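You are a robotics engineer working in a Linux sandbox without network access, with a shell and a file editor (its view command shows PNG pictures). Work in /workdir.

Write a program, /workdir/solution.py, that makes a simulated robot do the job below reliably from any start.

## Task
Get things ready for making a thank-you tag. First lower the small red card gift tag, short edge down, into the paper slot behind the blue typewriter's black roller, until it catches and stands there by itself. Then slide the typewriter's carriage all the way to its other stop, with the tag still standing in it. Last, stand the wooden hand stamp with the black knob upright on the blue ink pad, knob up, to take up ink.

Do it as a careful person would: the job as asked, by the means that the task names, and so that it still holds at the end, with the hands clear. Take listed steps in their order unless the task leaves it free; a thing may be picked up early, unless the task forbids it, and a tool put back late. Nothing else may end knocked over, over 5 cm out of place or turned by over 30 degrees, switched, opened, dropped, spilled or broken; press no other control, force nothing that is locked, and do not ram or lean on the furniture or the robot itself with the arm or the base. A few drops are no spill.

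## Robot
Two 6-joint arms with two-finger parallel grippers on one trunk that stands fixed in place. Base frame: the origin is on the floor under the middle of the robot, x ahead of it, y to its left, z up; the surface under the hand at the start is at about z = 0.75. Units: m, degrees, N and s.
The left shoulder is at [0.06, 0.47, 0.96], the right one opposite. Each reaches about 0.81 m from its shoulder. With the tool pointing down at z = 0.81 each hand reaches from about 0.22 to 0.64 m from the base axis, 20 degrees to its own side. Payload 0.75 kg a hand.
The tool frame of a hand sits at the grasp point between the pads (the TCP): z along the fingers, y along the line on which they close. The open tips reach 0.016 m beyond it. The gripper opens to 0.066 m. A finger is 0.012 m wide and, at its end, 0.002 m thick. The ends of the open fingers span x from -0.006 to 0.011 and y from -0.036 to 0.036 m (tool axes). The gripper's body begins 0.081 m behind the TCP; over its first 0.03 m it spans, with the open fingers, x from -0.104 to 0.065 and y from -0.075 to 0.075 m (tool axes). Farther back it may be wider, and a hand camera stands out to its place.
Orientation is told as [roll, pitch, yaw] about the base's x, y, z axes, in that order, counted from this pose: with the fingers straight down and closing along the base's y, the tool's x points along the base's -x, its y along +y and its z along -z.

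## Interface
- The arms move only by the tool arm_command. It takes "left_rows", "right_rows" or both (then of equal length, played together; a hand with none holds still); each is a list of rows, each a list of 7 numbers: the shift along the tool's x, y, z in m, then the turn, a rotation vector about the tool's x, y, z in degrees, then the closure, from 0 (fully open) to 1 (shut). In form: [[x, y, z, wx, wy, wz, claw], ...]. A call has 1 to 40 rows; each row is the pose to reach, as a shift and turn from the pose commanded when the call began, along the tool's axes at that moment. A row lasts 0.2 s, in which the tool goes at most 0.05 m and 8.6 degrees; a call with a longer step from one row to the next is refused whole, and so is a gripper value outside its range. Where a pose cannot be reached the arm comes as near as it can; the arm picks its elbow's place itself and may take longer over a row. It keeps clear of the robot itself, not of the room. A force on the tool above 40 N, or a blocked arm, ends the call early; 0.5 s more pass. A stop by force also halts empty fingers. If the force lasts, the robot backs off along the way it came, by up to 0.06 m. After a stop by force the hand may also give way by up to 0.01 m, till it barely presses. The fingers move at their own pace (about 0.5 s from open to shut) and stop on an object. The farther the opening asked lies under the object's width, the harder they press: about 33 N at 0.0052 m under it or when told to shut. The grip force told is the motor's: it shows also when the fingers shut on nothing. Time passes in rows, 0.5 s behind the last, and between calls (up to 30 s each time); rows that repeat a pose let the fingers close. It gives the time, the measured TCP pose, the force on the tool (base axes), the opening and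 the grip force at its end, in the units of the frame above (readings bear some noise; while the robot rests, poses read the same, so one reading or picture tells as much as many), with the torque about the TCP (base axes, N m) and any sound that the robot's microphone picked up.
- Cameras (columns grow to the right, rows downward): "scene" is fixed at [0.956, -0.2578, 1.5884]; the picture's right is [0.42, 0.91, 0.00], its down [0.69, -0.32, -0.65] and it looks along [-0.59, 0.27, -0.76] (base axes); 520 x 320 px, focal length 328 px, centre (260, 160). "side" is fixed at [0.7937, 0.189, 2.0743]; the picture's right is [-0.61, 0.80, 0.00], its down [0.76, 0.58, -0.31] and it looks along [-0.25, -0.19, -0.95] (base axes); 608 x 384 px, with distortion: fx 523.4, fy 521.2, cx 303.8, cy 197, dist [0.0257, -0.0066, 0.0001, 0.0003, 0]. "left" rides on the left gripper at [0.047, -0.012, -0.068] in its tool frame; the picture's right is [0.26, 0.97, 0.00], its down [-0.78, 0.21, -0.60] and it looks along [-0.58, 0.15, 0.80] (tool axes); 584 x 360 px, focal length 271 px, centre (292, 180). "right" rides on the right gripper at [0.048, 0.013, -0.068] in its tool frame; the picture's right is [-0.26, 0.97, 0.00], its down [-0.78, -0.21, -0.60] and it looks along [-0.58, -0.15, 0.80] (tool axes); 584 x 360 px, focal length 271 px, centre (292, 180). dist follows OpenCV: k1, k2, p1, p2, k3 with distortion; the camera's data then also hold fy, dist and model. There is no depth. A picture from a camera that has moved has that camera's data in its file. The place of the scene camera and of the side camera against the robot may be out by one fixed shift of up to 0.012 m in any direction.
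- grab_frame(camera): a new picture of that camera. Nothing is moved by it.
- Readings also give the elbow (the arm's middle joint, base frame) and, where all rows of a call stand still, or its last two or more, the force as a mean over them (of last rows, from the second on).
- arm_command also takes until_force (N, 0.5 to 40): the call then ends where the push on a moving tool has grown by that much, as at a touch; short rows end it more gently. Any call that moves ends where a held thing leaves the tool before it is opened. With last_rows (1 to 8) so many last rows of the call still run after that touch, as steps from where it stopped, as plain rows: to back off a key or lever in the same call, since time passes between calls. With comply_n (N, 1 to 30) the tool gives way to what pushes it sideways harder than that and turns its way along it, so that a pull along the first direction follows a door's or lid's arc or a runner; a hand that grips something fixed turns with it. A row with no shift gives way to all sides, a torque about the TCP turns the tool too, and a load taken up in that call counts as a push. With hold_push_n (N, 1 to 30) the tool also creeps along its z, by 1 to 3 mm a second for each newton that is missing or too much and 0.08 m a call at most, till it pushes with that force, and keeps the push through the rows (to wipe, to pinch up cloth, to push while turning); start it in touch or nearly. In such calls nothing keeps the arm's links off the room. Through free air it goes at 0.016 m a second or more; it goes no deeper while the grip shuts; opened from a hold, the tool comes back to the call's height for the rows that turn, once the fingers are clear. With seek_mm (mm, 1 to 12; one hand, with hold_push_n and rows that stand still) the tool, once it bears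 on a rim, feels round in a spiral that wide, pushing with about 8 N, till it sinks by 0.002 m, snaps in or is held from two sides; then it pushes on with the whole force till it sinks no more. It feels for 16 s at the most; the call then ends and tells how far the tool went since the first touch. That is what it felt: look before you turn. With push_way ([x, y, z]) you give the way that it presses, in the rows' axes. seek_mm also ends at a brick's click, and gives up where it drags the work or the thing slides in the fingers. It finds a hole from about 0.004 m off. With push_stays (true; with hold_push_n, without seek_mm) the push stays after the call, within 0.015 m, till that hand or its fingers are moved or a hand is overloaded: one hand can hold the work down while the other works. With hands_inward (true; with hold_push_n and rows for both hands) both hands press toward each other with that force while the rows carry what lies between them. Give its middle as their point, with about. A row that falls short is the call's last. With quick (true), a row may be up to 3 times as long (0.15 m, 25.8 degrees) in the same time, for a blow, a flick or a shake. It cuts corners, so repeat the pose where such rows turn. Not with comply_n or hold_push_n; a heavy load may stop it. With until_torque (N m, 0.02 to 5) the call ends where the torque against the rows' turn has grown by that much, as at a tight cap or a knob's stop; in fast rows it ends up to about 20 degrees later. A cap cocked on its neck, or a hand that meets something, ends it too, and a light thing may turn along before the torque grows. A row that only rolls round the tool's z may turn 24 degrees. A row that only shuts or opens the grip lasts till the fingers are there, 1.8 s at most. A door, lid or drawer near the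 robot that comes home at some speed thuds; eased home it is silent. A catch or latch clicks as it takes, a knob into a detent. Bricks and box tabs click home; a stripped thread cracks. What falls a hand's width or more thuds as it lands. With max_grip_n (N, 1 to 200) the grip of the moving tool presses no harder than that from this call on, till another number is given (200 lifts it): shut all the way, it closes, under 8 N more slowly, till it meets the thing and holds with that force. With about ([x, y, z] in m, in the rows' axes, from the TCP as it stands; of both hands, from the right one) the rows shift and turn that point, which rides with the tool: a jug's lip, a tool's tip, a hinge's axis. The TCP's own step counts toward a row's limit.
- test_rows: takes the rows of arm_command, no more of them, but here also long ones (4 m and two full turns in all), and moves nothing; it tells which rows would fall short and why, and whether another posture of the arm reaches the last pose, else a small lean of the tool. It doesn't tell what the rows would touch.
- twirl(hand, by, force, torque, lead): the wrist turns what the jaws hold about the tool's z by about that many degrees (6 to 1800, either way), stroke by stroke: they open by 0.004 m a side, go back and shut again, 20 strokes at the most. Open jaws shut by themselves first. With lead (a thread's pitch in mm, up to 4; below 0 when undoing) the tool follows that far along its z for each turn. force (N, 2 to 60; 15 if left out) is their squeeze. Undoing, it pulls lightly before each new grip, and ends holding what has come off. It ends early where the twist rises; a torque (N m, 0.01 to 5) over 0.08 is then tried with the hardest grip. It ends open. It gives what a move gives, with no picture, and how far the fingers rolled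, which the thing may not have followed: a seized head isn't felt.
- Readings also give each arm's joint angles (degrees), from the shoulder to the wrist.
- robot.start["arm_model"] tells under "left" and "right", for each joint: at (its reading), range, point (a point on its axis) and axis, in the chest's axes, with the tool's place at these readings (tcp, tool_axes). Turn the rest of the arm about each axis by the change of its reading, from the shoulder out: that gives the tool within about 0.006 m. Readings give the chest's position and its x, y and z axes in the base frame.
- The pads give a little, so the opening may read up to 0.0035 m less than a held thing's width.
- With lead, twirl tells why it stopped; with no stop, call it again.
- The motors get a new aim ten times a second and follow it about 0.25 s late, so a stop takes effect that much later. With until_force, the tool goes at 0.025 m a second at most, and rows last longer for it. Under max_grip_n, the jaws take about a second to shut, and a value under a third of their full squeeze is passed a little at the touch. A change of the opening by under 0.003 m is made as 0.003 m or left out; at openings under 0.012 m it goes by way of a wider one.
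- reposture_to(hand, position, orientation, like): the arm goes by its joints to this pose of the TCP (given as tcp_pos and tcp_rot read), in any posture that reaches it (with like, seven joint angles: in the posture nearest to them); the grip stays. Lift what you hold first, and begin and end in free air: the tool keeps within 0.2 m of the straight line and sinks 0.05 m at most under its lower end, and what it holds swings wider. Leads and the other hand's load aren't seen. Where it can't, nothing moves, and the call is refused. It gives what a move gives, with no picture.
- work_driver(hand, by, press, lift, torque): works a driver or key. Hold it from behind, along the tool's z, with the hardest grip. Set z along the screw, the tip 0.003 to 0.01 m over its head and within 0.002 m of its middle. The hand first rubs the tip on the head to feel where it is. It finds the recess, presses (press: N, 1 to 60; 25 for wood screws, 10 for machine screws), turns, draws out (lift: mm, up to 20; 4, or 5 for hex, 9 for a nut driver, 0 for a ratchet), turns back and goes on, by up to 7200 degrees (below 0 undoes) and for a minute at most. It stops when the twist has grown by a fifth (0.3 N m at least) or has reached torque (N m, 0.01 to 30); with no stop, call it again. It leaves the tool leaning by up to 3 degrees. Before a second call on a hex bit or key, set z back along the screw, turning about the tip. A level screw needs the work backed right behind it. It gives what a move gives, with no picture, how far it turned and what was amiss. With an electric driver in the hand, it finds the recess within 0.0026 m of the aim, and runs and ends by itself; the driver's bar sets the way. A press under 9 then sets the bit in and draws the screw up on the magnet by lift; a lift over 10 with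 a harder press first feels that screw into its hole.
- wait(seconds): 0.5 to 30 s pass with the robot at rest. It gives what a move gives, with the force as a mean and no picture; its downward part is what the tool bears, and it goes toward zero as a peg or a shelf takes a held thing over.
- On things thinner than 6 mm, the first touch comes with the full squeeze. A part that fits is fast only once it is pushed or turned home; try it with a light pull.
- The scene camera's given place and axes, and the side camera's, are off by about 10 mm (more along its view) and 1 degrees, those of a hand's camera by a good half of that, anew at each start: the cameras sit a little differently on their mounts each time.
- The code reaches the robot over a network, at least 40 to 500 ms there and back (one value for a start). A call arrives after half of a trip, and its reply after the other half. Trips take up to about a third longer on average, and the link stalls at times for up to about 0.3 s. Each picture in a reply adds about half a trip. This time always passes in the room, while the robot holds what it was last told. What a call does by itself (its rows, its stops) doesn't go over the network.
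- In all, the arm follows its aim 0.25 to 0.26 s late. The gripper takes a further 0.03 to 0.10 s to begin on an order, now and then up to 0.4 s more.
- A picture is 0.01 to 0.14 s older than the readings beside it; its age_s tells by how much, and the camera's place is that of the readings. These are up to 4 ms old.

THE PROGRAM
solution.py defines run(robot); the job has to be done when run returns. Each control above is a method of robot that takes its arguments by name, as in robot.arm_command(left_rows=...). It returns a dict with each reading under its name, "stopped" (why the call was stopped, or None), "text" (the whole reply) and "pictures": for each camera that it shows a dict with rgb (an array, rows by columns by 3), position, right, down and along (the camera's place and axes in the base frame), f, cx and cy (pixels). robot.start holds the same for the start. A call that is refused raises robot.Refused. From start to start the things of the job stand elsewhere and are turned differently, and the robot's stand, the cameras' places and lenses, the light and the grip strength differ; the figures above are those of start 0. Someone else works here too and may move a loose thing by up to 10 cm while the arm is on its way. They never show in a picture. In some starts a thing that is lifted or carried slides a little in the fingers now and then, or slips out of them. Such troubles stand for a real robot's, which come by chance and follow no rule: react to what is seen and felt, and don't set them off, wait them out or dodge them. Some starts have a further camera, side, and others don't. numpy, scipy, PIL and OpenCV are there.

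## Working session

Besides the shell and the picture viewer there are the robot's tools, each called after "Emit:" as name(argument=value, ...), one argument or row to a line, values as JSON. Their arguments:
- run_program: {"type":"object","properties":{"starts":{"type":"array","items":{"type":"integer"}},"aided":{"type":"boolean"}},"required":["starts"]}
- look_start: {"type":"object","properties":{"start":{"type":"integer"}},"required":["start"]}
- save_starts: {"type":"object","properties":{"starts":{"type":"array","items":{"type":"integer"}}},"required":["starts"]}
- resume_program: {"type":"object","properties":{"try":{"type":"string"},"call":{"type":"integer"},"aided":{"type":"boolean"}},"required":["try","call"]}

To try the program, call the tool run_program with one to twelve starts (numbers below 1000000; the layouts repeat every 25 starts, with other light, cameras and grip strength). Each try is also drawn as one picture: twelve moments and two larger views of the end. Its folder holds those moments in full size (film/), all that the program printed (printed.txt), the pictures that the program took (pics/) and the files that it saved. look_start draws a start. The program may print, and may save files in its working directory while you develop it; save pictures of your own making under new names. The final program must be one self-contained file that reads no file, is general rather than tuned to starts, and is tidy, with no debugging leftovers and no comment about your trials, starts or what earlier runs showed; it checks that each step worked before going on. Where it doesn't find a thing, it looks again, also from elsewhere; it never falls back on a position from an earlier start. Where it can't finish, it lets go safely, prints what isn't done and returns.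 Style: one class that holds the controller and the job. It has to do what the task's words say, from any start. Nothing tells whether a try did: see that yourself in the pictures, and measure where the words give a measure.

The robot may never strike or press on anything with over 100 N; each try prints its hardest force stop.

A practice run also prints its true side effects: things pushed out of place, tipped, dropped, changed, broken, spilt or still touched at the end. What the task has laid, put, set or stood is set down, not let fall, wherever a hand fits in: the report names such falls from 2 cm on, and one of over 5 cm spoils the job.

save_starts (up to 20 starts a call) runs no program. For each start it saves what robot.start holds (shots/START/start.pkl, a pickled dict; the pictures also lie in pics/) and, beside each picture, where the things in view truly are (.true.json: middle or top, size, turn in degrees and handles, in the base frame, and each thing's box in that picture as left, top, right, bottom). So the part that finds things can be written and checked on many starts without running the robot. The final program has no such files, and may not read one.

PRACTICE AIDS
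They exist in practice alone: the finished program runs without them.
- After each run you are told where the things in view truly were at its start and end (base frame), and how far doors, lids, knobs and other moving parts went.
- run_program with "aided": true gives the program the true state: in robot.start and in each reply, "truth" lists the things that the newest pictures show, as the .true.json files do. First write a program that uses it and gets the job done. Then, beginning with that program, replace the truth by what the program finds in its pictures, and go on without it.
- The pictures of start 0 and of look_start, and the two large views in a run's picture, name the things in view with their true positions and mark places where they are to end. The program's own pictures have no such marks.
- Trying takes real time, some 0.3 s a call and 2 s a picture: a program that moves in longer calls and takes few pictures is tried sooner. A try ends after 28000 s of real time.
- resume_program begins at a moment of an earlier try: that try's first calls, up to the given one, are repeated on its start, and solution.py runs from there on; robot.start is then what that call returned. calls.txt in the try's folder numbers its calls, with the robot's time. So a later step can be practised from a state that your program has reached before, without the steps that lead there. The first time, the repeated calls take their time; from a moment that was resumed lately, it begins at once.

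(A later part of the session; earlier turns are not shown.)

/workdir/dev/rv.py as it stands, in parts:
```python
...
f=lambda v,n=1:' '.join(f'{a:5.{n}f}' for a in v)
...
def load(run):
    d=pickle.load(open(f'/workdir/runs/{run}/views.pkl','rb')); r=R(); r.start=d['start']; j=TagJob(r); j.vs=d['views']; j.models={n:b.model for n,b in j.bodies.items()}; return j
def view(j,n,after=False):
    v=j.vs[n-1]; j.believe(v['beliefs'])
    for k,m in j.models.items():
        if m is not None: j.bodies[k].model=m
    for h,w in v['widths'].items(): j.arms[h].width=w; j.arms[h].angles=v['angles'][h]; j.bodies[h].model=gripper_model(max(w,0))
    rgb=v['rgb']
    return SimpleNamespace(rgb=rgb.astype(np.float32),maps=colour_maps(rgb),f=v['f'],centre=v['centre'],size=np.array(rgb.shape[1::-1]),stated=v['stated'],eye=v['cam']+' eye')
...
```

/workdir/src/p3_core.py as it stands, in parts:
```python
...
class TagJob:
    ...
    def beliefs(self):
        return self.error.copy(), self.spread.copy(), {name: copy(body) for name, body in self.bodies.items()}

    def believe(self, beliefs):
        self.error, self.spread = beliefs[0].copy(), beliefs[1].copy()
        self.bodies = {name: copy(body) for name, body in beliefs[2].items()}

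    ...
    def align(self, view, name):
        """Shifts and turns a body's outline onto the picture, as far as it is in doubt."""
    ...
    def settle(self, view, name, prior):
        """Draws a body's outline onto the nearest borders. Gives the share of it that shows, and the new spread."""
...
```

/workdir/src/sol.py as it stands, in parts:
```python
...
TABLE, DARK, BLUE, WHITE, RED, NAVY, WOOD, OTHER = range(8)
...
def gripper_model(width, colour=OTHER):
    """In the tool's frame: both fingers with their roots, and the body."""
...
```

```bash
cd /workdir && cat src/p4_job.py
```

```text
    def spot(self, view, name):
        """Finds a loose thing in a view, near where it was or anywhere else; tells whether it showed."""
        before = self.beliefs()
        near = self.known(name) and self.refit(view, name, (12, 12, 0, 0, 0, 8))
        if near < NEEDED[name] + 0.2:
            after = self.beliefs()
            self.believe(before)
            if self.find(view, name, max(NEEDED[name], near) + 0.08):
                return True
            self.believe(after)
        return near > 0

    def see_typewriter(self, view, search=False):
        """Fits the typewriter and its carriage to a view; tells whether the typewriter showed."""
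        seen = self.known("typewriter") and self.fit(view, "typewriter")
        if search and seen < 0.85 and self.find(view, "typewriter", seen + 0.05):
            seen = True
            if not self.known("carriage"):
                self.place("carriage", pose(), (0.5, 0, 0.7, 0, 0, 0), "typewriter")
            self.loosen("carriage", (0, 3, 0, 0, 0, 0))
        if seen and not self.fit(view, "carriage") and search:
            self.refit(view, "carriage", (0, 30, 0, 0, 0, 0))
        return seen > 0

    def watch_typewriter(self, hand):
        """A hand's view of the typewriter, which has to be where it was."""
        view = self.picture(hand)
        if not self.see_typewriter(view):
            raise Trouble("the typewriter does not show where it was")
        return view

    def look_round(self):
        """Looks for everything that is loose with the fixed cameras; tells whether the typewriter showed."""
        seen = False
        for camera in self.fixed_cameras:
            view = self.picture(camera)
            seen |= self.see_typewriter(view, True)
            for name in ("tag", "pad", "stamp"):
                if self.bodies[name].parent is None:
                    self.spot(view, name)
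        return seen

    def overlook(self, hand, x, y):
        """A pose at a safe height from which the hand's camera sees a place on the table, clear of the fingers."""
        out = np.array([x, y]) - self.arms[hand].points[0, :2]
        azimuth = np.degrees(np.arctan2(out[1], out[0]))
        tilt = np.clip(100 * (np.linalg.norm(out) - 0.45), -15, 25)
        tool = aiming((0, 0, SAFE_HEIGHT), heading(azimuth, tilt), heading(azimuth + 90, 90))
        eye = self.bodies[hand + " eye"].anchor[:3, 3]
        seen = apply(tool, eye + 0.33 * unit([-0.38, -5 * eye[1], 1]))
        return pose((x - seen[0], y - seen[1], 0)) @ tool

    def seek(self, hand, name):
        """Looks for a loose thing with a hand's camera: first where it was last seen, then from other places."""
        places = [self.where(name)[:2, 3]] if self.known(name) else []
        for x, y in places + LOOKOUTS[hand]:
            if self.posture(hand, self.overlook(hand, x, y)) is not None:
                self.swing(hand, self.overlook(hand, x, y))
                view = self.picture(hand)
                self.see_typewriter(view)
                if self.spot(view, name):
                    return
        raise Trouble(f"the {name} is nowhere to be seen")

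    def sight_typewriter(self, hand):
        """Looks at the typewriter from two postures, which also tells how far the arm's joint readings are off."""
        side, sightings = 1 if hand == "left" else -1, 0
        for x, y, azimuth, tilt in ((-0.15, 0.07, 180, 10), (-0.1, 0.2, -90, 20), (-0.18, 0.12, 180, 0),
                                    (-0.05, 0.17, -130, 25), (-0.2, 0.03, 180, 15)):
            frame = self.where("typewriter") if self.known("typewriter") else upright(0.5, -0.05, 0, 0)
            closing = (0, 1, 0) if azimuth == 180 else heading(side * azimuth + 90, 90)
            goal = frame @ aiming((x, side * y, SAFE_HEIGHT - TABLE_TOP), heading(side * azimuth, tilt), closing)
            if sightings < 2 and self.posture(hand, goal) is not None:
                self.swing(hand, goal)
                sightings += self.see_typewriter(self.picture(hand), True)
        self.park(hand)
        if not sightings:
            raise Trouble("the typewriter is nowhere to be seen")

    def survey(self):
        """Learns where each hand's camera sits from the fingers that it shows, and finds the things."""
        for hand, side in zip(HANDS, (1, -1)):
            self.withdraw(hand)
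            for x, y in ((0.38, 0.48), (0.45, 0.42), (0.42, 0.56)):
                self.swing(hand, aiming((x, side * y, SAFE_HEIGHT), heading(180, 15), (0, 1, 0)))
                view = self.picture(hand)
                self.bodies[hand].model = gripper_model(self.arms[hand].width, DARK)
                if self.fit(view, hand, 0.75, 20):
                    break
            else:
                raise Trouble(f"the {hand} camera does not show the fingers")
        self.look_round()
        for hand in HANDS:
            self.sight_typewriter(hand)

    # ------------------------------------------------------------ holding things

    def lane(self, tool):
        """The way out from a grasp: a little up, back along the fingers, then straight up."""
        back = pose((0, 0, 0.012)) @ tool @ pose((0, 0, -0.08))
        return [tool, back, pose((0, 0, SAFE_HEIGHT - back[2, 3])) @ back]

    def in_hand(self, name):
        return self.bodies[name].parent == CARRIER[name]

    def take_up(self, name, held, doubt):
        """Shuts the fingers on a thing, which from now on goes with the hand."""
        self.grip(CARRIER[name], 0)
        self.bodies[name].home = self.where(name)
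        self.place(name, held, doubt, CARRIER[name])

    def check_hold(self, name, view=None):
        """Measures how a thing sits in the fingers, and forgets where it is if it has left them."""
        hand = CARRIER[name]
        view = view or self.picture(hand)
        seen = any(self.refit(view, name, scale * SLIDES[name]) for scale in (1, 2.5))
        if not (seen if name == "tag" else self.arms[hand].width > 0.008):
            self.place(name, None, np.zeros(6))
            raise Trouble(f"the {name} is not in the fingers")

    def carrying(self, name, goal):
        """The hand's pose at which what it holds is at this goal."""
        return goal @ inverse(self.where(name)) @ self.where(CARRIER[name])

    def set_down(self, name, goal):
        """Lowers a thing the last bit to where it rests, lets go of it and draws back."""
        hand = CARRIER[name]
        self.glide(hand, pose((0, 0, -0.003)) @ self.carrying(name, goal), 0.004, False)
        self.relax(hand)
        self.place(name, goal, (3, 3, 1, 1, 1, 3))
        self.grip(hand, KNOB_OPENING)
        self.arms[hand].way_in = self.lane(self.where(hand))[1]
        self.move(hand, self.arms[hand].way_in, pace=0.015)

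    def put_back(self, name):
        """Takes what a hand holds back to where it came from."""
        hand, home = CARRIER[name], self.bodies[name].home
        self.withdraw(hand)
        low, back, top = self.lane(self.carrying(name, home))
        self.swing(hand, top)
        self.move(hand, back)
        self.move(hand, pose((0, 0, 0.012)) @ low, 0.003, 0.015)
        self.set_down(name, home)
        self.withdraw(hand)

    # ------------------------------------------------------------ the tag

    def tag_in_slot(self, height):
        """The tag's pose with its foot at this height. It comes in a little from the side, toward the slot's middle."""
        aside = 0.005 + 0.4 * (height - SLOT_FLOOR)
        return self.where("carriage") @ pose((SLOT_MOUTH, -aside, height + TAG_HALF), (0, np.pi / 2, 0))

    def tag_foot(self):
        """The middle of the tag's lower edge in the carriage's frame, and how far the tag leans (degrees)."""
        tag = inverse(self.where("carriage")) @ self.where("tag")
        return apply(tag, (TAG_HALF, 0, 0)), np.degrees(np.arccos(np.clip(-tag[2, 0], -1, 1)))

    def take_tag(self):
        """Takes the tag by a corner that overhangs its pot."""
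        self.seek("right", "tag")
        if self.where("tag")[2, 3] < TABLE_TOP + POT_HEIGHT / 2:
            raise Trouble("the tag lies flat on the table")
        corner = (-0.041, -0.02, 0)
        for lean in (30, 35, 40, 45, 50):
            held = inverse(aiming(corner, heading(lean, 90), (0, 0, 1)))
            angles = self.posture("right", self.tag_in_slot(SLOT_LIP + 0.03) @ inverse(held))
            if angles is not None and angles[2] > 48:
                break

        def goal(back, up):
            grasp = aiming(corner, heading(lean, 80), (0, 0, 1))
            return pose((0, 0, up)) @ self.where("tag") @ grasp @ pose((0, 0, -back))

        self.swing("right", goal(0.08, 0.13))
        self.grip("right", 0.032)
        self.arms["right"].way_in = goal(0.08, 0.03)
        for back, up in ((0.08, 0.03), (0.04, 0.004), (0, 0.004)):
            self.move("right", goal(back, up), 0.003 if back else 0.002, 0.03 if back else 0.015)
            seen = self.spot(self.picture("right"), "tag")
            if not seen or gap(self.where("right"), goal(back, up))[0] > 0.006 + 0.4 * back:
                raise Trouble("the tag is not where it was")
        self.take_up("tag", held, (3, 0.5, 3, 1.5, 1.5, 3))
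        self.arms["right"].way_in = None
        self.move("right", pose((0, 0, 0.05)) @ self.where("right"), pace=0.015)
        self.check_hold("tag")
        self.withdraw("right")

    def watch_tag(self):
        """Measures the tag in the hand against the slot, from both hands' cameras."""
        self.refit(self.watch_typewriter("left"), "tag", SLIDES["tag"])
        view = self.picture("right")
        self.see_typewriter(view)
        self.check_hold("tag", view)

    def lower_tag(self):
        """Lowers the tag in stages to the slot's floor and lets go of it, while the other hand's camera watches."""
        self.swing("left", self.where("carriage") @ aiming((-0.06, 0.2, 0.22), heading(-80, 28), (1, 0.17, 0)))
        self.watch_typewriter("left")
        self.swing("right", pose((0, -0.03, 0)) @ self.carrying("tag", self.tag_in_slot(SLOT_LIP + 0.08)))
        self.check_hold("tag")
        for height in (*np.add(SLOT_LIP, (0.04, 0.02, 0.008, -0.005, -0.02)), SLOT_FLOOR - 0.001):
            for _ in range(4 if 0 < height - SLOT_LIP < 0.01 else 1):
                moved = self.glide("right", self.carrying("tag", self.tag_in_slot(height)), 0.008, height > SLOT_LIP)
                self.watch_tag()
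                foot, lean = self.tag_foot()
                if abs(foot[0] - SLOT_MOUTH) < 0.002:
                    break
            if not moved or height < SLOT_LIP + 0.01 and (abs(foot[0]) > 0.005 or foot[2] > height + 0.006 or lean > 8):
                raise Trouble("the tag does not go straight into the slot")
        self.place("tag", inverse(self.where("carriage")) @ self.where("tag"), (2, 2, 1, 2, 5, 2), "carriage")
        self.grip("right", 0.03)
        self.arms["right"].way_in = self.where("right") @ pose((0, 0, -0.06))
        self.withdraw("right")
        self.park("left")

    def inspect(self):
        """Looks at the carriage from above, and makes sure that the tag stands in it."""
        self.swing("right", self.where("carriage") @ aiming((-0.11, -0.13, 0.26), heading(50, 5), heading(140, 90)))
        view = self.watch_typewriter("right")
        self.refit(view, "carriage", (0, 15, 0, 0, 0, 0))
        seen = any(self.refit(view, "tag", (2, along, 2, 2, 8, 8)) for along in (8, 30))
        middle = (inverse(self.where("carriage")) @ self.where("tag"))[:3, 3] - (0, 0, SLOT_FLOOR + TAG_HALF)
        if not seen or (np.abs(middle) > (0.012, 0.06, 0.01)).any() or self.tag_foot()[1] > 20:
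            raise Trouble("the tag does not stand in the slot")

    def insert_tag(self):
        if self.bodies["tag"].parent is None:
            self.take_tag()
        if self.in_hand("tag"):
            self.lower_tag()
        self.inspect()

    # ------------------------------------------------------------ the carriage

    def travel(self):
        return (inverse(self.where("typewriter")) @ self.where("carriage"))[1, 3]

    def push_carriage(self):
        """Takes the roller's right knob and pushes the carriage along until it goes no farther."""
        def knob(back, up):
            return self.where("carriage") @ aiming(np.add(ROLLER_END, (0, -back, up)), heading(90, 35), (1, 0, 0))

        arm = self.arms["right"]
        self.swing("right", knob(0.04, 0.15))
        self.grip("right", 0.045)
        self.move("right", knob(0.015, 0.04), 0.004)
        self.watch_typewriter("right")
        arm.way_in = knob(0.02, 0.05)
        self.move("right", knob(0, 0), 0.003, 0.015)
        self.grip("right", 0, max_grip_n=20)
        start, along = self.where("right"), self.where("typewriter")[:3, 1]
        first = aim = travel = self.travel()
        force, stalls = 5, 0
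        while arm.width > 0.018 and force < 25 and travel < TRAVEL + 0.012:
            aim = min(aim, travel + 0.002) + np.clip(TRAVEL + 0.002 - travel, 0.002, 0.03)
            self.haul("right", pose((aim - first) * along) @ start, force * along)
            last, travel = travel, first + (self.where("right") - start)[:3, 3] @ along
            stalls = stalls + 1 if travel - last < 0.0007 else 0
            if stalls >= 2 and travel > TRAVEL - 0.002:
                break
            force += 3 if (stalls or aim - travel > 0.004) and travel < TRAVEL - 0.002 else 0
        self.relax("right")
        self.grip("right", 0.04, max_grip_n=200)
        self.place("carriage", pose((0, min(travel, TRAVEL), 0)), (0.5, 4, 0.7, 0, 0, 0), "typewriter")
        self.loosen("typewriter", (2, 2, 0, 0, 0, 0.5))
        arm.way_in = pose((0, -0.02, 0.05)) @ self.where("right")
        self.withdraw("right")
        self.watch_typewriter("right")

    def slide_carriage(self):
        if self.travel() < TRAVEL - 0.003:
            self.push_carriage()
        self.inspect()
        if self.travel() < TRAVEL - 0.003:
            raise Trouble("the carriage is short of its stop")
        self.park("right")

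    # ------------------------------------------------------------ the stamp

    def crowding(self, tool, held, travel):
        """The cost of how near a grasp's lane leads past the typewriter, with the carriage so far along."""
        low, back, top = (inverse(self.where("typewriter")) @ step for step in self.lane(tool))
        steps = [low, between(low, back, 0.3), between(low, back, 0.65), back, between(back, top, 0.3)]
        distance, room = room_by_typewriter(travel), np.inf
        for step in steps:
            room = min(room, distance(apply(step, hand_skin())), distance(apply(step @ held, stamp_skin())) + 0.006)
            if room < 0.002:
                return np.inf
        return 3000 * max(0, 0.025 - room) + 10000 * max(0, 0.012 - room)

    def strain(self, tool):
        """The cost of how awkward a grasp's lane is for the left arm, and the joint angles at the lane's top."""
        arm, angles = self.arms["left"], self.posture("left", tool)
        headroom = apply(tool, hand_skin())[:, 2].min() - TABLE_TOP
        if angles is None or headroom < 0.008:
            return np.inf, arm.angles
        cost = 0
        for step in self.lane(tool):
            last, (angles, reached) = angles, self.reach("left", step, angles)
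            beyond = np.abs(angles - np.clip(angles, *(arm.limits + JOINT_ROOM))).max()
            if not reached or angles[4] * np.sign(last[4]) < 15 or beyond > 3:
                return np.inf, arm.angles
            cost = max(cost, max(0, 35 - abs(angles[4])) + max(0, 55 - angles[2]) + 0.1 * abs(angles[3]))
        return cost + 8000 * max(0, 0.02 - headroom), angles

    def stamp_on_pad(self, turn, spot=(0, 0)):
        return self.where("pad") @ pose((*spot, PAD_HEIGHT), (0, 0, turn))

    def settings(self, held):
        """For each turn on the pad of the stamp, held like this: the cost of each spot, and the joint angles."""
        costs, postures = np.full((len(TURNS), len(PAD_SPOTS)), np.inf), []
        for row, turn in zip(costs, TURNS):
            strain, angles = self.strain(self.stamp_on_pad(turn) @ inverse(held))
            if strain < np.inf:
                row[:] = [strain + self.crowding(self.stamp_on_pad(turn, spot) @ inverse(held), held, TRAVEL)
                          for spot in PAD_SPOTS]
            postures.append(angles)
        return costs, np.array(postures)

    def plan_grasp(self, travel):
        """The best grasp on the stamp's knob, the way to the pad included: its cost, pose and joint angles."""
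        best = (np.inf, None, None)
        for tilt in KNOB_TILTS:
            if best[0] < abs(tilt) + 15:
                break
            first = aiming((0, 0, KNOB_HEIGHT), heading(0, tilt), (0, 1, 0))
            costs, postures = self.settings(inverse(first))
            for k, turn in enumerate(TURNS if costs.min() + abs(tilt) < best[0] else ()):
                grasp = pose(turn=(0, 0, turn)) @ first
                tool = self.where("stamp") @ grasp
                strain, angles = self.strain(tool)
                onward = costs + np.roll(overhang_costs(), k, axis=0) + swing_cost(postures, angles)[:, None]
                cost = (abs(tilt) + strain + self.crowding(tool, inverse(grasp), travel) + onward.min()
                        + swing_cost(self.arms["left"].angles, angles))
                if cost < best[0]:
                    best = (cost, grasp, angles)
        return best

    def plan_setting(self):
        """The best pose on the pad for the stamp as it is held, and the joint angles atop its lane."""
        held = inverse(self.where("left")) @ self.where("stamp")
        costs, postures = self.settings(held)
        costs += overhang_costs() + swing_cost(postures, self.arms["left"].angles)[:, None]
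        if costs.min() == np.inf:
            self.put_back("stamp")
            raise Trouble("there is no clear way to the pad with the stamp held like this")
        turn, spot = np.unravel_index(costs.argmin(), costs.shape)
        standing = self.stamp_on_pad(TURNS[turn], PAD_SPOTS[spot])
        angles = self.reach("left", self.lane(standing @ inverse(held))[2], postures[turn])[0]
        return inverse(self.where("pad")) @ standing, angles

    def check_unmoved(self, view, name, planned):
        """Makes sure, as far as a view tells, that a thing is near enough to where it was for the way planned."""
        missing = len(self.outline_of(view, name).points) > 60 and not self.spot(view, name)
        far, turn = gap(planned, self.where(name))
        if missing or far > 0.02 or turn > 20:
            raise Trouble(f"the {name} is not where it was")

    def take_stamp(self):
        """Takes the stamp by its knob and lifts it."""
        _, grasp, angles = self.plan_grasp(TRAVEL if self.travel() > TRAVEL / 2 else 0)
        if grasp is None:
            raise Trouble("there is no clear way to take the stamp to the pad")
        planned = self.where("stamp")
        self.swing("left", None, angles)
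        self.grip("left", KNOB_OPENING)
        self.arms["left"].way_in = self.lane(planned @ grasp)[1]
        for back in (0.09, 0.04, 0):
            self.move("left", self.where("stamp") @ grasp @ pose((0, 0, -back)), 0.003 + 0.05 * back, 0.015 + 0.2 * back)
            self.check_unmoved(self.picture("left"), "stamp", planned)
        self.take_up("stamp", inverse(grasp), (3, 1, 3, 2, 5, 5))
        self.move("left", pose((0, 0, 0.012)) @ self.where("left"), pace=0.01)
        self.withdraw("left")
        self.check_hold("stamp")

    def set_stamp(self):
        """Stands the stamp on the pad and lets go of it."""
        standing, angles = self.plan_setting()
        planned = self.where("pad")
        self.swing("left", None, angles)
        self.check_hold("stamp")
        self.arms["left"].way_in = self.lane(self.carrying("stamp", planned @ standing))[1]
        for back in (0.08, 0.04, 0):
            goal = pose((0, 0, 0.012)) @ self.carrying("stamp", self.where("pad") @ standing) @ pose((0, 0, -back))
            self.move("left", goal, 0.004, 0.015 + 0.2 * back)
            view = self.picture("left")
            self.check_hold("stamp", view)
            self.check_unmoved(view, "pad", planned)
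        self.set_down("stamp", self.where("pad") @ standing)
        self.withdraw("left")

    def inked(self):
        """Looks at the pad and the stamp; tells whether the stamp stands upright on the felt."""
        self.seek("left", "pad")
        self.seek("left", "stamp")
        stamp = inverse(self.where("pad")) @ self.where("stamp")
        return stamp[2, 2] > 0.99 and (np.abs(stamp[:3, 3] - (0, 0, PAD_HEIGHT)) < (0.03, 0.022, 0.005)).all()

    def take_stamp_early(self):
        """Picks the stamp up at once if the carriage is going to be in the way of that."""
        if not self.in_hand("stamp") and not self.inked() and self.plan_grasp(TRAVEL)[0] > self.plan_grasp(0)[0] + 15:
            self.take_stamp()

    def ink_stamp(self):
        if not self.in_hand("stamp") and not self.inked():
            self.take_stamp()
        if self.in_hand("stamp"):
            self.set_stamp()
            if not self.inked():
                raise Trouble("the stamp does not stand upright on the pad")
        self.park("left")

    # ------------------------------------------------------------ the whole job

    def regroup(self):
        """Takes both hands out of the way and finds out how things stand."""
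        for name, hand in CARRIER.items():
            self.withdraw(hand)
            with suppress(Trouble):
                if self.in_hand(name):
                    self.check_hold(name)
        for hand in HANDS:
            self.park(hand)
        if not self.look_round():
            self.sight_typewriter("left" if self.in_hand("tag") else "right")

    def persist(self, step):
        """Does a step; after a setback it regroups and begins the step anew, a few times."""
        for attempt in range(1, TRIES + 1):
            try:
                if attempt > 1:
                    self.regroup()
                return step()
            except (Trouble, self.robot.Refused) as trouble:
                print(f"Setback: {trouble}.")
        raise Trouble("too many setbacks")

    def let_go(self):
        """Puts back what the hands hold and takes them out of the way, as far as that can be done."""
        for name, hand in CARRIER.items():
            with suppress(Trouble, self.robot.Refused):
                if self.in_hand(name):
                    self.put_back(name)
                self.park(hand)

    def run(self):
        parts = [("standing the tag in the slot", [self.survey, self.insert_tag]),
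                 ("sliding the carriage to its other stop", [self.take_stamp_early, self.slide_carriage]),
                 ("standing the stamp on the ink pad", [self.ink_stamp]),
                 ("making sure that the tag and the carriage have stayed", [self.slide_carriage])]
        try:
            while parts:
                for step in parts[0][1]:
                    self.persist(step)
                del parts[0]
        except Trouble:
            self.let_go()
        print("Not done: " + "; ".join(label for label, _ in parts) + "." if parts else "The job is done.")


def run(robot):
    TagJob(robot).run()
```

```bash
cd /workdir && cat build.sh dev/dbg.py dev/wrap_dbg.py dev/rv.py dev/shots.py dev/sub.py dev/mont.py; ls runs/024_start21 runs/024_start21/* | head -60; cat runs/024_start21/log.txt | head -40
```

```text
#!/bin/bash
cd /workdir; cat src/p0_head.py src/p1_vis.py src/p2_models.py src/p3_core.py src/p4_job.py > src/sol.py
import sys,pickle,traceback; sys.path.insert(0,'/workdir/src')
import sol; from sol import *
f=lambda v,n=1:' '.join(f'{a:5.{n}f}' for a in v)
def draw(v,lines,g=0.75):
    im=(255*(v.rgb[...,::-1]/255)**g).astype(np.uint8); im=cv2.resize(im,None,fx=2,fy=2,interpolation=cv2.INTER_CUBIC)
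    for px,c in lines:
        for p in px: cv2.circle(im,tuple(int(round(a*8)) for a in (p+.5)*2-.5),9,c,-1,cv2.LINE_AA,3)
    return im
class Dbg(TagJob):
    def __init__(s,robot):
        s.L=open('log.txt','w'); s.n=0; s.depth=0; s.views=[]; s.cur=None
        super().__init__(robot)
    def log(s,*a): print(*a,file=s.L,flush=True)
    def note(s,r):
        super().note(r)
        t=r.get('text','')
        extra=[l for l in t.split('\n') if l and not l.startswith(('time','left_','right_','chest','truth','left joints','right joints','stops so far'))]
        if extra and s.n: s.log('   TEXT',extra[:4])
    def flush(s):
        if s.cur is not None:
            v,lines=s.cur; im=draw(v,list(lines.values())); cv2.putText(im,f'{s.n} {v.eye}',(4,24),0,.8,(0,255,0),2); cv2.imwrite(f'v{s.n:02d}.jpg',im); s.cur=None
    def picture(s,c):
        s.flush(); v=super().picture(c); s.n+=1; s.cur=(v,{}); s.log(f'PIC {s.n} {c}')
        s.views.append(dict(cam=c,rgb=v.rgb.astype(np.uint8),f=v.f,centre=v.centre,stated=v.stated,beliefs=s.beliefs(),widths={h:a.width for h,a in s.arms.items()},angles={h:a.angles for h,a in s.arms.items()}))
        return v
    def rel(s,name):
        b=s.bodies[name]; W=s.where(name); out=f'{f(W[:3,3]*1000)} rot {f(Rotation.from_matrix(W[:3,:3]).as_euler("xyz",degrees=True))}' if name!='tag' or b.parent is None else ''
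        if name in HANDS: out='eye '+f(s.error[s.bodies[name+' eye'].slot])
        if name=='carriage': out=f'travel {(inverse(s.where("typewriter"))@W)[1,3]*1000:.1f}'
        if name in('tag','stamp') and b.parent and s.known(name): out+=' err '+f(s.error[b.slot])
        if name=='tag' and b.parent and s.known('carriage'):
            T=inverse(s.where('carriage'))@W; out+=' | foot '+f(apply(T,[0.05,0,0])*1000)+' tilt '+f(np.degrees([T[0,0],T[1,0],T[0,1]]))
        return out
    def said(s,kind,view,name,sh):
        h=view.eye.split()[0]; b=s.bodies[h+' arm' if h in HANDS else view.eye]
        s.log(f'   {kind} {name:10s} {sh:.2f}',s.rel(name) if s.known(name) else '','| q',f(s.error[b.slot]),'| h',f(s.error[s.bodies[h].slot]) if h in HANDS else '')
        if s.known(name) and s.cur is not None and view is s.cur[0]: s.cur[1][name]=(s.outline_of(view,name).pixels,(0,255,0) if sh else (255,0,255))
    def fit(s,view,name,*a,**k):
        sh=super().fit(view,name,*a,**k)
        if not s.depth: s.said('fit ',view,name,sh)
        return sh
    def refit(s,view,name,*a,**k):
        s.depth+=1; sh=super().refit(view,name,*a,**k); s.depth-=1; s.said('refi',view,name,sh); return sh
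    def haul(s,h,goal,*a,**k):
        r=super().haul(h,goal,*a,**k); s.rep(h,goal,'haul'); return r
    def find(s,view,name,*a,**k):
        s.depth+=1; sh=super().find(view,name,*a,**k); s.depth-=1; s.said('find',view,name,sh); return sh
    def rep(s,h,goal,tag):
        arm=s.arms[h]
        s.log(h[0],tag,f(goal[:3,3]*1000,0),'| e',f((s.where(h)-goal)[:3,3]*1000),f'{gap(s.where(h),goal)[1]:.1f}','| q',f(arm.angles,0),'| lag',f(arm.angles-arm.aim,2),'| F',f(arm.force,0),('M '+f(s.reply[h+'_torque'],2)) if tag=='haul' else '',f"t {s.reply['time']:.0f}",(s.reply['stopped'] or '')[:70])
    def glide(s,h,goal,*a,**k):
        r=super().glide(h,goal,*a,**k); s.rep(h,goal,'glide'); return r
    def swing(s,h,goal,*a,**k):
        r=super().swing(h,goal,*a,**k); s.rep(h,goal if goal is not None else s.where(h),'swing'); return r
    def plan_grasp(s,t):
        b=super().plan_grasp(t); T=s.where('stamp')@b[1] if b[1] is not None else None
        s.log('PLAN',t,round(b[0],1),T is not None and (round(np.degrees(np.arccos(min(1,-T[2,2])))*-np.sign(T[2,0])),f(b[2],0))); return b
    def regroup(s):
        s.log('REGROUP',repr(getattr(s,'last',''))); return super().regroup()
    def persist(s,step):
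        def w():
            try: return step()
            except Exception as e: s.last=e; s.log('TROUBLE',repr(e),[x.name for x in traceback.extract_tb(e.__traceback__)][1:]); print(f'[{step.__name__} pic {s.n}]',end=' '); raise
        s.log('STEP',step.__name__); return super().persist(w)
    def relax(s,h):
        w=s.where(h); r=super().relax(h); s.rep(h,w,'relax'); return r
    def grip(s,h,w,**k):
        r=super().grip(h,w,**k); s.log(h[0],'grip',w,s.arms[h].width,s.reply[h+'_grasp_force'],'F',f(s.arms[h].force,0),s.reply['stopped'] or ''); return r
def run(robot):
    j=Dbg(robot)
    try: j.run()
    except Exception as e: traceback.print_exc(file=j.L); print('FAILED',repr(e),[x.name for x in traceback.extract_tb(e.__traceback__)][2:])
    finally:
        j.flush(); j.L.close(); pickle.dump(dict(views=j.views,start={k:v for k,v in robot.start.items()}),open('views.pkl','wb'))
import sys; sys.path.insert(0,'/workdir/dev')
from dbg import run
import sys,pickle; sys.path.insert(0,'/workdir/src'); sys.path.insert(0,'/workdir/dev')
import sol; from sol import *
f=lambda v,n=1:' '.join(f'{a:5.{n}f}' for a in v)
class R: pass
def load(run):
    d=pickle.load(open(f'/workdir/runs/{run}/views.pkl','rb')); r=R(); r.start=d['start']; j=TagJob(r); j.vs=d['views']; j.models={n:b.model for n,b in j.bodies.items()}; return j
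def view(j,n,after=False):
    v=j.vs[n-1]; j.believe(v['beliefs'])
    for k,m in j.models.items():
        if m is not None: j.bodies[k].model=m
    for h,w in v['widths'].items(): j.arms[h].width=w; j.arms[h].angles=v['angles'][h]; j.bodies[h].model=gripper_model(max(w,0))
    rgb=v['rgb']
    return SimpleNamespace(rgb=rgb.astype(np.float32),maps=colour_maps(rgb),f=v['f'],centre=v['centre'],size=np.array(rgb.shape[1::-1]),stated=v['stated'],eye=v['cam']+' eye')
def show(j,v,names,path,z=2):
    im=(255*(v.rgb[...,::-1]/255)**.75).astype(np.uint8); im=cv2.resize(im,None,fx=z,fy=z,interpolation=cv2.INTER_CUBIC)
    for n in names:
        for p in j.outline_of(v,n).pixels: cv2.circle(im,tuple(int(round(a*8)) for a in (p+.5)*z-.5),8,(0,255,0),-1,cv2.LINE_AA,3)
    cv2.imwrite(path,im)
def show2(j,v,names,z=2):
    im=(255*(v.rgb[...,::-1]/255)**.75).astype(np.uint8); im=cv2.resize(im,None,fx=z,fy=z,interpolation=cv2.INTER_CUBIC)
    for n in names:
        line=j.outline_of(v,n,900); o,c=find_edges(v,line,3)
        for p,a,b in zip(line.pixels,o,c): cv2.circle(im,tuple(int(round(a*8)) for a in (p+.5)*z-.5),11,(255,0,255) if b<.3 else (0,0,255) if abs(a)>1.5 else (0,255,0),-1,cv2.LINE_AA,3)
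    return im
import sys,pickle,json,glob,time,os; sys.path.insert(0,'/workdir/src')
import sol; from sol import *
NAMES={'typewriter':'typewriter paper slot','tag':'gift tag','stamp':'thanks stamp','pad':'blue ink pad'}
ALL=sorted(int(s) for s in os.listdir('/workdir/shots'))
f=lambda v,n=1:' '.join(f'{a:5.{n}f}' for a in v)
class R:
    def __init__(s,n): s.start=pickle.load(open(f'/workdir/shots/{n}/start.pkl','rb'))
    def grab_frame(s,camera): return dict(pictures=s.start['pictures'])
def truth(n):
    T={}
    for m in ALL:
        if m%25==n%25:
            for g in glob.glob(f'/workdir/shots/{m}/pics/*.true.json'):
                for t in json.load(open(g))['things']:
                    if t['name'] in NAMES.values() and (m==n or t['name'] not in T): T[t['name']]=t
    out={}
    for name,k in NAMES.items():
        t=T[k]; p=t.get('top',t.get('centre'))
        out[name]=upright(p[0],p[1],POT_HEIGHT if name=='tag' else 0,np.radians(t['yaw']+(90 if name in('typewriter','tag') else 0)))
    return out
def job(n,doubt=(1,1,.5,.1,.1,.5)):
    j=TagJob(R(n))
    for name,W in truth(n).items(): j.place(name,W,doubt)
    j.place('carriage',pose(),(.5,.5,.5,0,0,0),'typewriter')
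    return j
def labels(j,v):
    scene=[(b.model,j.seen_from(v,o)) for o,b in j.bodies.items() if b.model is not None and j.known(o)]
    x,y=np.meshgrid(np.arange(v.size[0]),np.arange(v.size[1])); px=np.c_[x.ravel(),y.ravel()].astype(float)
    out=[see(v,scene,px[i:i+20000]) for i in range(0,len(px),20000)]
    return np.concatenate([o[1] for o in out]).reshape(x.shape),np.concatenate([o[0] for o in out]).reshape(x.shape)
def sub(path,*pairs):
    path='/workdir/'+path; s=open(path).read()
    for a,b in pairs:
        assert s.count(a)==1,(path,a,s.count(a))
        s=s.replace(a,b)
    open(path,'w').write(s)
def cut(path,a,b,new):
    path='/workdir/'+path; s=open(path).read(); i=s.index(a); k=s.index(b,i) if b else len(s)
    open(path,'w').write(s[:i]+new+s[k:])
import sys,cv2,numpy as np,pickle
def mont(ims,cols,scale=1):
    h=max(i.shape[0] for i in ims); w=max(i.shape[1] for i in ims)
    rows=(len(ims)+cols-1)//cols
    M=np.zeros((rows*h,cols*w,3),np.uint8)
    for k,i in enumerate(ims): M[k//cols*h:k//cols*h+i.shape[0],k%cols*w:k%cols*w+i.shape[1]]=i
    return cv2.resize(M,None,fx=scale,fy=scale,interpolation=cv2.INTER_CUBIC if scale>1 else cv2.INTER_AREA)
if __name__=='__main__':
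    out=sys.argv[1]; cols=int(sys.argv[2]); sc=float(sys.argv[3])
    ims=[]
    for f in sys.argv[4:]:
        i=cv2.imread(f); cv2.putText(i,f[-30:],(3,12),0,.4,(0,255,0),1); ims.append(i)
    cv2.imwrite(out,mont(ims,cols,sc))
runs/024_start21/calls.txt
runs/024_start21/film.png
runs/024_start21/log.txt
runs/024_start21/printed.txt
runs/024_start21/solution.py
runs/024_start21/v01.jpg
runs/024_start21/v02.jpg
runs/024_start21/v03.jpg
runs/024_start21/v04.jpg
runs/024_start21/v05.jpg
runs/024_start21/v06.jpg
runs/024_start21/v07.jpg
runs/024_start21/v08.jpg
runs/024_start21/v09.jpg
runs/024_start21/v10.jpg
runs/024_start21/v11.jpg
runs/024_start21/v12.jpg
runs/024_start21/v13.jpg
runs/024_start21/v14.jpg
runs/024_start21/v15.jpg
runs/024_start21/v16.jpg
runs/024_start21/v17.jpg
runs/024_start21/v18.jpg
runs/024_start21/v19.jpg
runs/024_start21/v20.jpg
runs/024_start21/v21.jpg
runs/024_start21/v22.jpg
runs/024_start21/v23.jpg
runs/024_start21/v24.jpg
runs/024_start21/v25.jpg
runs/024_start21/v26.jpg
runs/024_start21/v27.jpg
runs/024_start21/v28.jpg
runs/024_start21/v29.jpg
runs/024_start21/v30.jpg
runs/024_start21/v31.jpg
runs/024_start21/v32.jpg
runs/024_start21/views.pkl

runs/024_start21:
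calls.txt
film
film.png
log.txt
pics
printed.txt
solution.py
v01.jpg
v02.jpg
v03.jpg
v04.jpg
v05.jpg
v06.jpg
v07.jpg
v08.jpg
v09.jpg
v10.jpg
v11.jpg
v12.jpg
v13.jpg
STEP survey
l swing   380   480  1000 | e   1.2  -1.4  -0.2 0.3 | q    -1     4    98    -0    93    -2 | lag  0.24  0.09 -0.11  0.02 -0.18  0.04 | F     0    -0     2  t 2 
PIC 1 left
   fit  left       0.00 eye   0.0   0.0   0.0   0.0   0.0   0.0 | q   0.0   0.0   0.0   0.0   0.0   0.0 | h   0.0   0.0   0.0   0.0   0.0   0.0
l swing   450   420  1000 | e  -2.6   1.8  -4.5 0.7 | q     6    18    80     1    98     6 | lag -0.10 -0.01  0.99 -0.24 -0.35 -0.44 | F   -16     2    -4  t 8 
PIC 2 left
   fit  left       0.00 eye   0.0   0.0   0.0   0.0   0.0   0.0 | q   0.0   0.0   0.0   0.0   0.0   0.0 | h   0.0   0.0   0.0   0.0   0.0   0.0
l swing   420   560  1000 | e   1.5  -1.9 -14.4 2.3 | q   -12    16    85    -3    96   -12 | lag  0.24  2.23  0.00  0.18  0.06  0.28 | F    17     3     3  t 16 
PIC 3 left
   fit  left       0.00 eye   0.0   0.0   0.0   0.0   0.0   0.0 | q   0.0   0.0   0.0   0.0   0.0   0.0 | h   0.0   0.0   0.0   0.0   0.0   0.0
TROUBLE Trouble('the left camera does not show the fingers') ['survey']
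REGROUP Trouble('the left camera does not show the fingers')
l swing   380   420  1000 | e   1.0   2.3  -9.7 2.1 | q     8    -3   107    -0    78     8 | lag -0.30  1.86 -0.16 -0.21  0.35 -0.46 | F    14    -1     2  t 23 
r swing   380  -420  1000 | e   1.0   1.8  -8.7 1.6 | q     9    -3   107     0    78     9 | lag  0.25  1.64 -0.12  0.06  0.09  0.24 | F    16     4     4  t 25 
PIC 4 scene
   find typewriter 0.93 507.1 -45.9 749.9 rot  -0.0   0.0  -0.4 | q   0.0  -0.1   3.9   0.5   0.3  -0.2 | h 
   fit  carriage   0.94 travel 0.1 | q   0.0  -0.1   7.7   0.2   0.8  -0.8 | h 
   find tag        0.99 564.8 -325.3 819.2 rot   0.0   0.0  -0.6 | q   0.0  -0.1   5.4   0.3   0.9  -0.8 | h 
   find pad        1.00 576.3 387.4 749.6 rot  -0.1   0.0  27.2 | q   0.0  -0.1   4.3   0.4   1.0  -0.9 | h 
   find stamp      0.94 248.9 246.7 749.9 rot   0.0  -0.0  63.5 | q   0.0  -0.1   4.7   0.4   1.0  -0.9 | h 
PIC 5 side
   fit  typewriter 1.00 520.1 -42.8 749.8 rot   0.1   0.0   0.1 | q  -1.7   2.7   5.1   0.8   0.2   0.3 | h 
   fit  carriage   0.98 travel -0.7 | q   2.7   4.2   5.2   1.1   0.2   0.1 | h 
   refi tag        1.00 563.1 -326.8 818.0 rot   0.0   0.1   0.1 | q   2.1   4.5   7.4   1.0   0.1   0.2 | h 
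   refi pad        0.97 570.7 375.1 750.2 rot  -0.1   0.0  27.8 | q   1.4   3.4   8.3   0.9   0.1   0.2 | h 
   refi stamp      0.86 245.4 235.8 749.7 rot   0.1   0.0  60.6 | q   0.1   3.0  10.1   0.8   0.1   0.3 | h 
l swing   380   480  1000 | e  -2.4  -1.7  -4.1 0.5 | q    -1     4    99    -0    92    -1 | lag  0.27 -0.02  0.90  0.04 -0.48  0.55 | F   -13    -1    -4  t 38 
PIC 6 left
   fit  left       0.00 eye   0.0   0.0   0.0   0.0   0.0   0.0 | q   0.0   0.0   0.0   0.0   0.0   0.0 | h   0.0   0.0   0.0   0.0   0.0   0.0
l swing   450   420  1000 | e  -2.4   2.2  -4.9 0.7 | q     6    18    80     2    98     6 | lag -0.24  0.09  0.93 -0.09 -0.31 -0.27 | F   -15     2    -6  t 48 
PIC 7 left
   fit  left       0.00 eye   0.0   0.0   0.0   0.0   0.0   0.0 | q   0.0   0.0   0.0   0.0   0.0   0.0 | h   0.0   0.0   0.0   0.0   0.0   0.0
l swing   420   560  1000 | e   1.5  -1.3 -14.7 2.5 | q   -12    16    85    -3    96   -12 | lag  0.18  2.39 -0.15  0.12  0.23  0.22 | F    19     3     2  t 60 
PIC 8 left
   fit  left       0.00 eye   0.0   0.0   0.0   0.0   0.0   0.0 | q   0.0   0.0   0.0   0.0   0.0   0.0 | h   0.0   0.0   0.0   0.0   0.0   0.0
TROUBLE Trouble('the left camera does not show the fingers') ['survey']
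REGROUP Trouble('the left camera does not show the fingers')
l swing   380   420  1000 | e   1.7   2.0 -10.0 2.1 | q     9    -3   107    -0    78     9 | lag -0.21  2.02 -0.28 -0.29  0.33  0.04 | F    14    -1     2  t 72 
r swing   380  -420  1000 | e  -0.9  -0.1  -7.3 1.1 | q     9    -4   108    -0    77     9 | lag  0.02  0.87  0.48 -0.03 -0.23  0.13 | F     3     0    -1  t 73 
PIC 9 scene
```

```bash
cd /workdir && python dev/mont.py view/a.png 3 0.5 runs/024_start21/v01.jpg runs/024_start21/v02.jpg runs/024_start21/v03.jpg runs/024_start22/v01.jpg runs/024_start22/v02.jpg runs/024_start22/v03.jpg runs/024_start32/v01.jpg runs/024_start32/v02.jpg runs/024_start32/v03.jpg; grep -A1 "PIC [123] " runs/024_start22/log.txt runs/024_start32/log.txt | cut -c1-150
```

```text
runs/024_start22/log.txt:PIC 1 left
runs/024_start22/log.txt-   fit  left       0.00 eye   0.0   0.0   0.0   0.0   0.0   0.0 | q   0.0   0.0   0.0   0.0   0.0   0.0 | h   0.0   0.0   0.0
--
runs/024_start22/log.txt:PIC 2 left
runs/024_start22/log.txt-   fit  left       0.84 eye   4.8  -4.4  -9.8   0.2  -0.6  -0.3 | q   0.0   0.0   0.0   0.0   0.0   0.0 | h   0.0   0.0   0.0
--
runs/024_start22/log.txt:PIC 3 right
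runs/024_start22/log.txt-   fit  right      0.00 eye   0.0   0.0   0.0   0.0   0.0   0.0 | q   0.0   0.0   0.0   0.0   0.0   0.0 | h   0.0   0.0   0.0
--
runs/024_start32/log.txt:PIC 1 left
runs/024_start32/log.txt-   fit  left       0.99 eye  -5.2   3.5  -3.7  -0.7   0.2  -0.2 | q   0.0   0.0   0.0   0.0   0.0   0.0 | h   0.0   0.0   0.0
--
runs/024_start32/log.txt:PIC 2 right
runs/024_start32/log.txt-   fit  right      0.00 eye   0.0   0.0   0.0   0.0   0.0   0.0 | q   0.0   0.0   0.0   0.0   0.0   0.0 | h   0.0   0.0   0.0
--
runs/024_start32/log.txt:PIC 3 right
runs/024_start32/log.txt-   fit  right      0.00 eye   0.0   0.0   0.0   0.0   0.0   0.0 | q   0.0   0.0   0.0   0.0   0.0   0.0 | h   0.0   0.0   0.0
```

View /workdir/view/a.png

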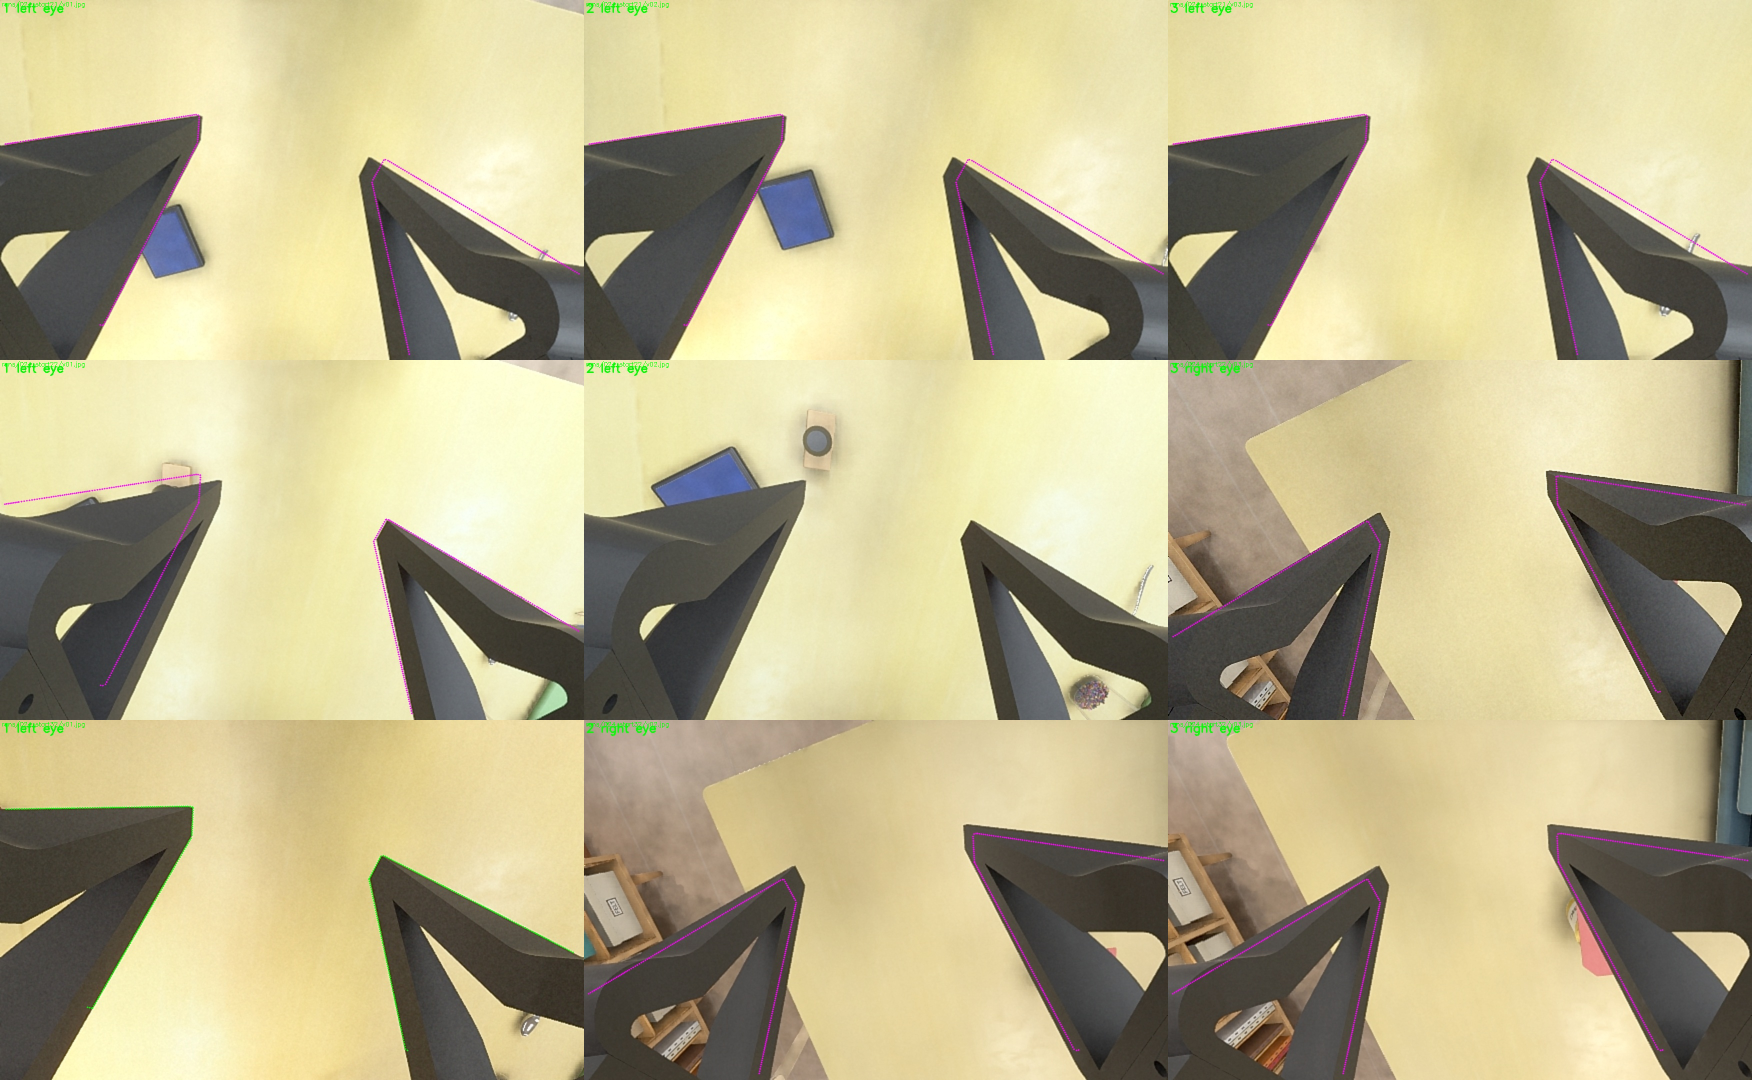

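```bash
cd /workdir/dev && cat t_fing.py | head -40; cat > t_f2.py <<'E'
from rv import *
import time
for run,n,h in (('024_start21',1,'left'),('024_start22',1,'left'),('024_start22',3,'right'),('024_start32',2,'right')):
    j=load(run); v=view(j,n); j.bodies[h].model=gripper_model(j.arms[h].width,DARK)
    b=j.beliefs(); sl=j.bodies[h+' eye'].slot
    print(run,n,h,'f',v.f, 'eye',f(j.bodies[h+' eye'].anchor[:3,3]*1000))
    for dz in (-16,-12,-8,-4,0,4,8):
        j.believe(b); prior=j.error.copy()
        j.error[sl.start:sl.start+3]=j.bodies[h+' eye'].anchor[:3,2]*dz
        e0=j.error.copy()
        j.align(v,h); e1=j.error[sl].copy()
        sh,_=j.settle(v,h,prior)
        print(dz,'aligned',f(e1),'settled',f(j.error[sl]),round(sh,2))
E
python t_f2.py
```

```text
from rv import *
import time
E=[]
for s in map(int,sys.argv[1:]):
    r=R(); r.start=pickle.load(open(f'/workdir/shots/{s}/start.pkl','rb')); j=TagJob(r); out=f'{s:3d}'
    for h in HANDS:
        j.bodies[h].model=gripper_model(0.066,DARK); v=make_view(r.start['pictures'][h]); v.eye=h+' eye'
        t=time.time(); sh=j.fit(v,h,0.5); e=j.error[j.bodies[v.eye].slot]; j.bodies[h].model=None
        out+=f' | {sh:.2f} {f(e*[1e3,1e3,1e3,57,57,57])} {time.time()-t:.1f}s'
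        if sh>.7: E.append(e[:3]*1000)
    print(out)
print(np.mean(E,0),np.std(E,0))
024_start21 1 left f 270.6 eye  48.3 -13.1 -68.6
-16 aligned   9.2  -2.5 -12.8   0.0   0.0   0.0 settled   9.2  -2.5 -12.8   0.0   0.0   0.0 0
-12 aligned   6.9  -1.8  -9.6   0.0   0.0   0.0 settled   6.9  -1.8  -9.6   0.0   0.0   0.0 0
-8 aligned   4.8   0.1  -6.6  -0.6   0.9   0.4 settled   4.8   1.2 -10.1   0.3   0.2  -0.5 0
-4 aligned   2.8   0.6  -3.7   0.1   1.0   0.4 settled   4.8   1.3 -10.3   0.3   0.1  -0.5 0
0 aligned   0.4  -0.0  -0.3   0.7   0.8   0.1 settled   4.3   0.5 -10.0   0.5   0.6  -0.5 0
4 aligned  -1.8  -0.1   3.0   1.3   0.3  -0.1 settled   3.5  -0.3  -9.9   0.8   1.1  -0.2 0
8 aligned  -4.3  -0.6   6.6   1.9  -0.6  -0.5 settled   3.7   0.8 -11.5   1.0   0.7   0.7 0
024_start22 1 left f 270.6 eye  47.9 -13.6 -68.4
-16 aligned   9.2  -2.4 -12.8   0.0   0.0   0.0 settled   9.2  -2.4 -12.8   0.0   0.0   0.0 0
-12 aligned   6.9  -1.8  -9.6   0.0   0.0   0.0 settled   6.9  -1.8  -9.6   0.0   0.0   0.0 0
-8 aligned   4.2  -2.7  -6.2  -0.1  -1.6  -0.6 settled   4.8  -4.4 -10.2   0.3  -0.6  -0.3 0
-4 aligned   2.1  -2.2  -3.0   0.6  -0.8  -0.4 settled   4.8  -4.6 -10.4   0.3  -0.6  -0.4 0
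0 aligned  -0.3  -3.4   0.6   2.0  -2.2  -1.1 settled   4.7  -4.5  -9.9   0.3  -0.5  -0.3 0
4 aligned  -1.3   0.3   2.4   2.0   1.2   3.1 settled   4.8  -3.7  -9.6   0.3  -0.9  -0.3 0
8 aligned  -4.6   1.8   6.3  -0.5   0.2  -2.8 settled   4.7  -4.6 -10.2   0.3  -0.5  -0.5 0
024_start22 3 right f 270.6 eye  48.1  12.4 -67.1
-16 aligned   9.2   2.4 -12.9   0.0   0.0   0.0 settled   9.2   2.4 -12.9   0.0   0.0   0.0 0
-12 aligned   6.4   0.6  -9.3  -1.8   0.7   2.7 settled   3.6  -0.3 -13.0   0.1   0.2   0.4 0
-8 aligned   4.2   0.5  -6.2  -1.3   0.5   2.8 settled   3.5  -0.1 -13.2   0.1   0.1   0.3 0
-4 aligned   2.2   0.8  -3.2   0.1   0.2   3.0 settled   3.6   0.4 -13.3  -0.0  -0.1   0.3 0
0 aligned  -0.6   1.1   0.6   0.1   1.3   3.4 settled   3.3   0.3 -12.9   0.2  -0.2   0.4 0
4 aligned  -2.9   0.7   4.0  -0.0   1.6   0.5 settled   1.9   1.8  -8.9   0.0  -0.6   0.8 0.64
8 aligned  -5.3   0.4   7.1  -0.0   3.0   0.9 settled  -7.3   3.9  10.8   0.0   0.2   0.4 0.56
024_start32 2 right f 270.6 eye  47.4  12.2 -67.0
-16 aligned   9.2   2.4 -12.8   0.0   0.0   0.0 settled   9.2   2.4 -12.8   0.0   0.0   0.0 0
-12 aligned   6.3   0.2  -9.3  -2.5   0.9   2.6 settled   2.9  -0.9 -12.8  -0.5   0.5  -0.1 0
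-8 aligned   4.1   0.0  -6.1  -2.0   0.7   2.7 settled   2.7  -0.6 -12.8  -0.5   0.4  -0.1 0
-4 aligned   2.1   0.3  -3.1  -0.6   0.4   2.9 settled   2.8   0.6 -12.3  -0.6  -0.1   0.2 0
0 aligned  -1.1  -0.2   0.9  -2.1   1.6   0.2 settled   1.2   0.9 -10.1  -0.2  -0.3  -0.0 0.66
4 aligned  -3.1   0.4   4.1  -0.7   1.7   0.5 settled   1.3   0.7 -10.2  -0.2  -0.2  -0.0 0.65
8 aligned  -5.9   0.8   7.8  -0.7   2.6   0.8 settled  -5.7   1.7   5.1  -0.2   1.0  -0.8 0.55
```

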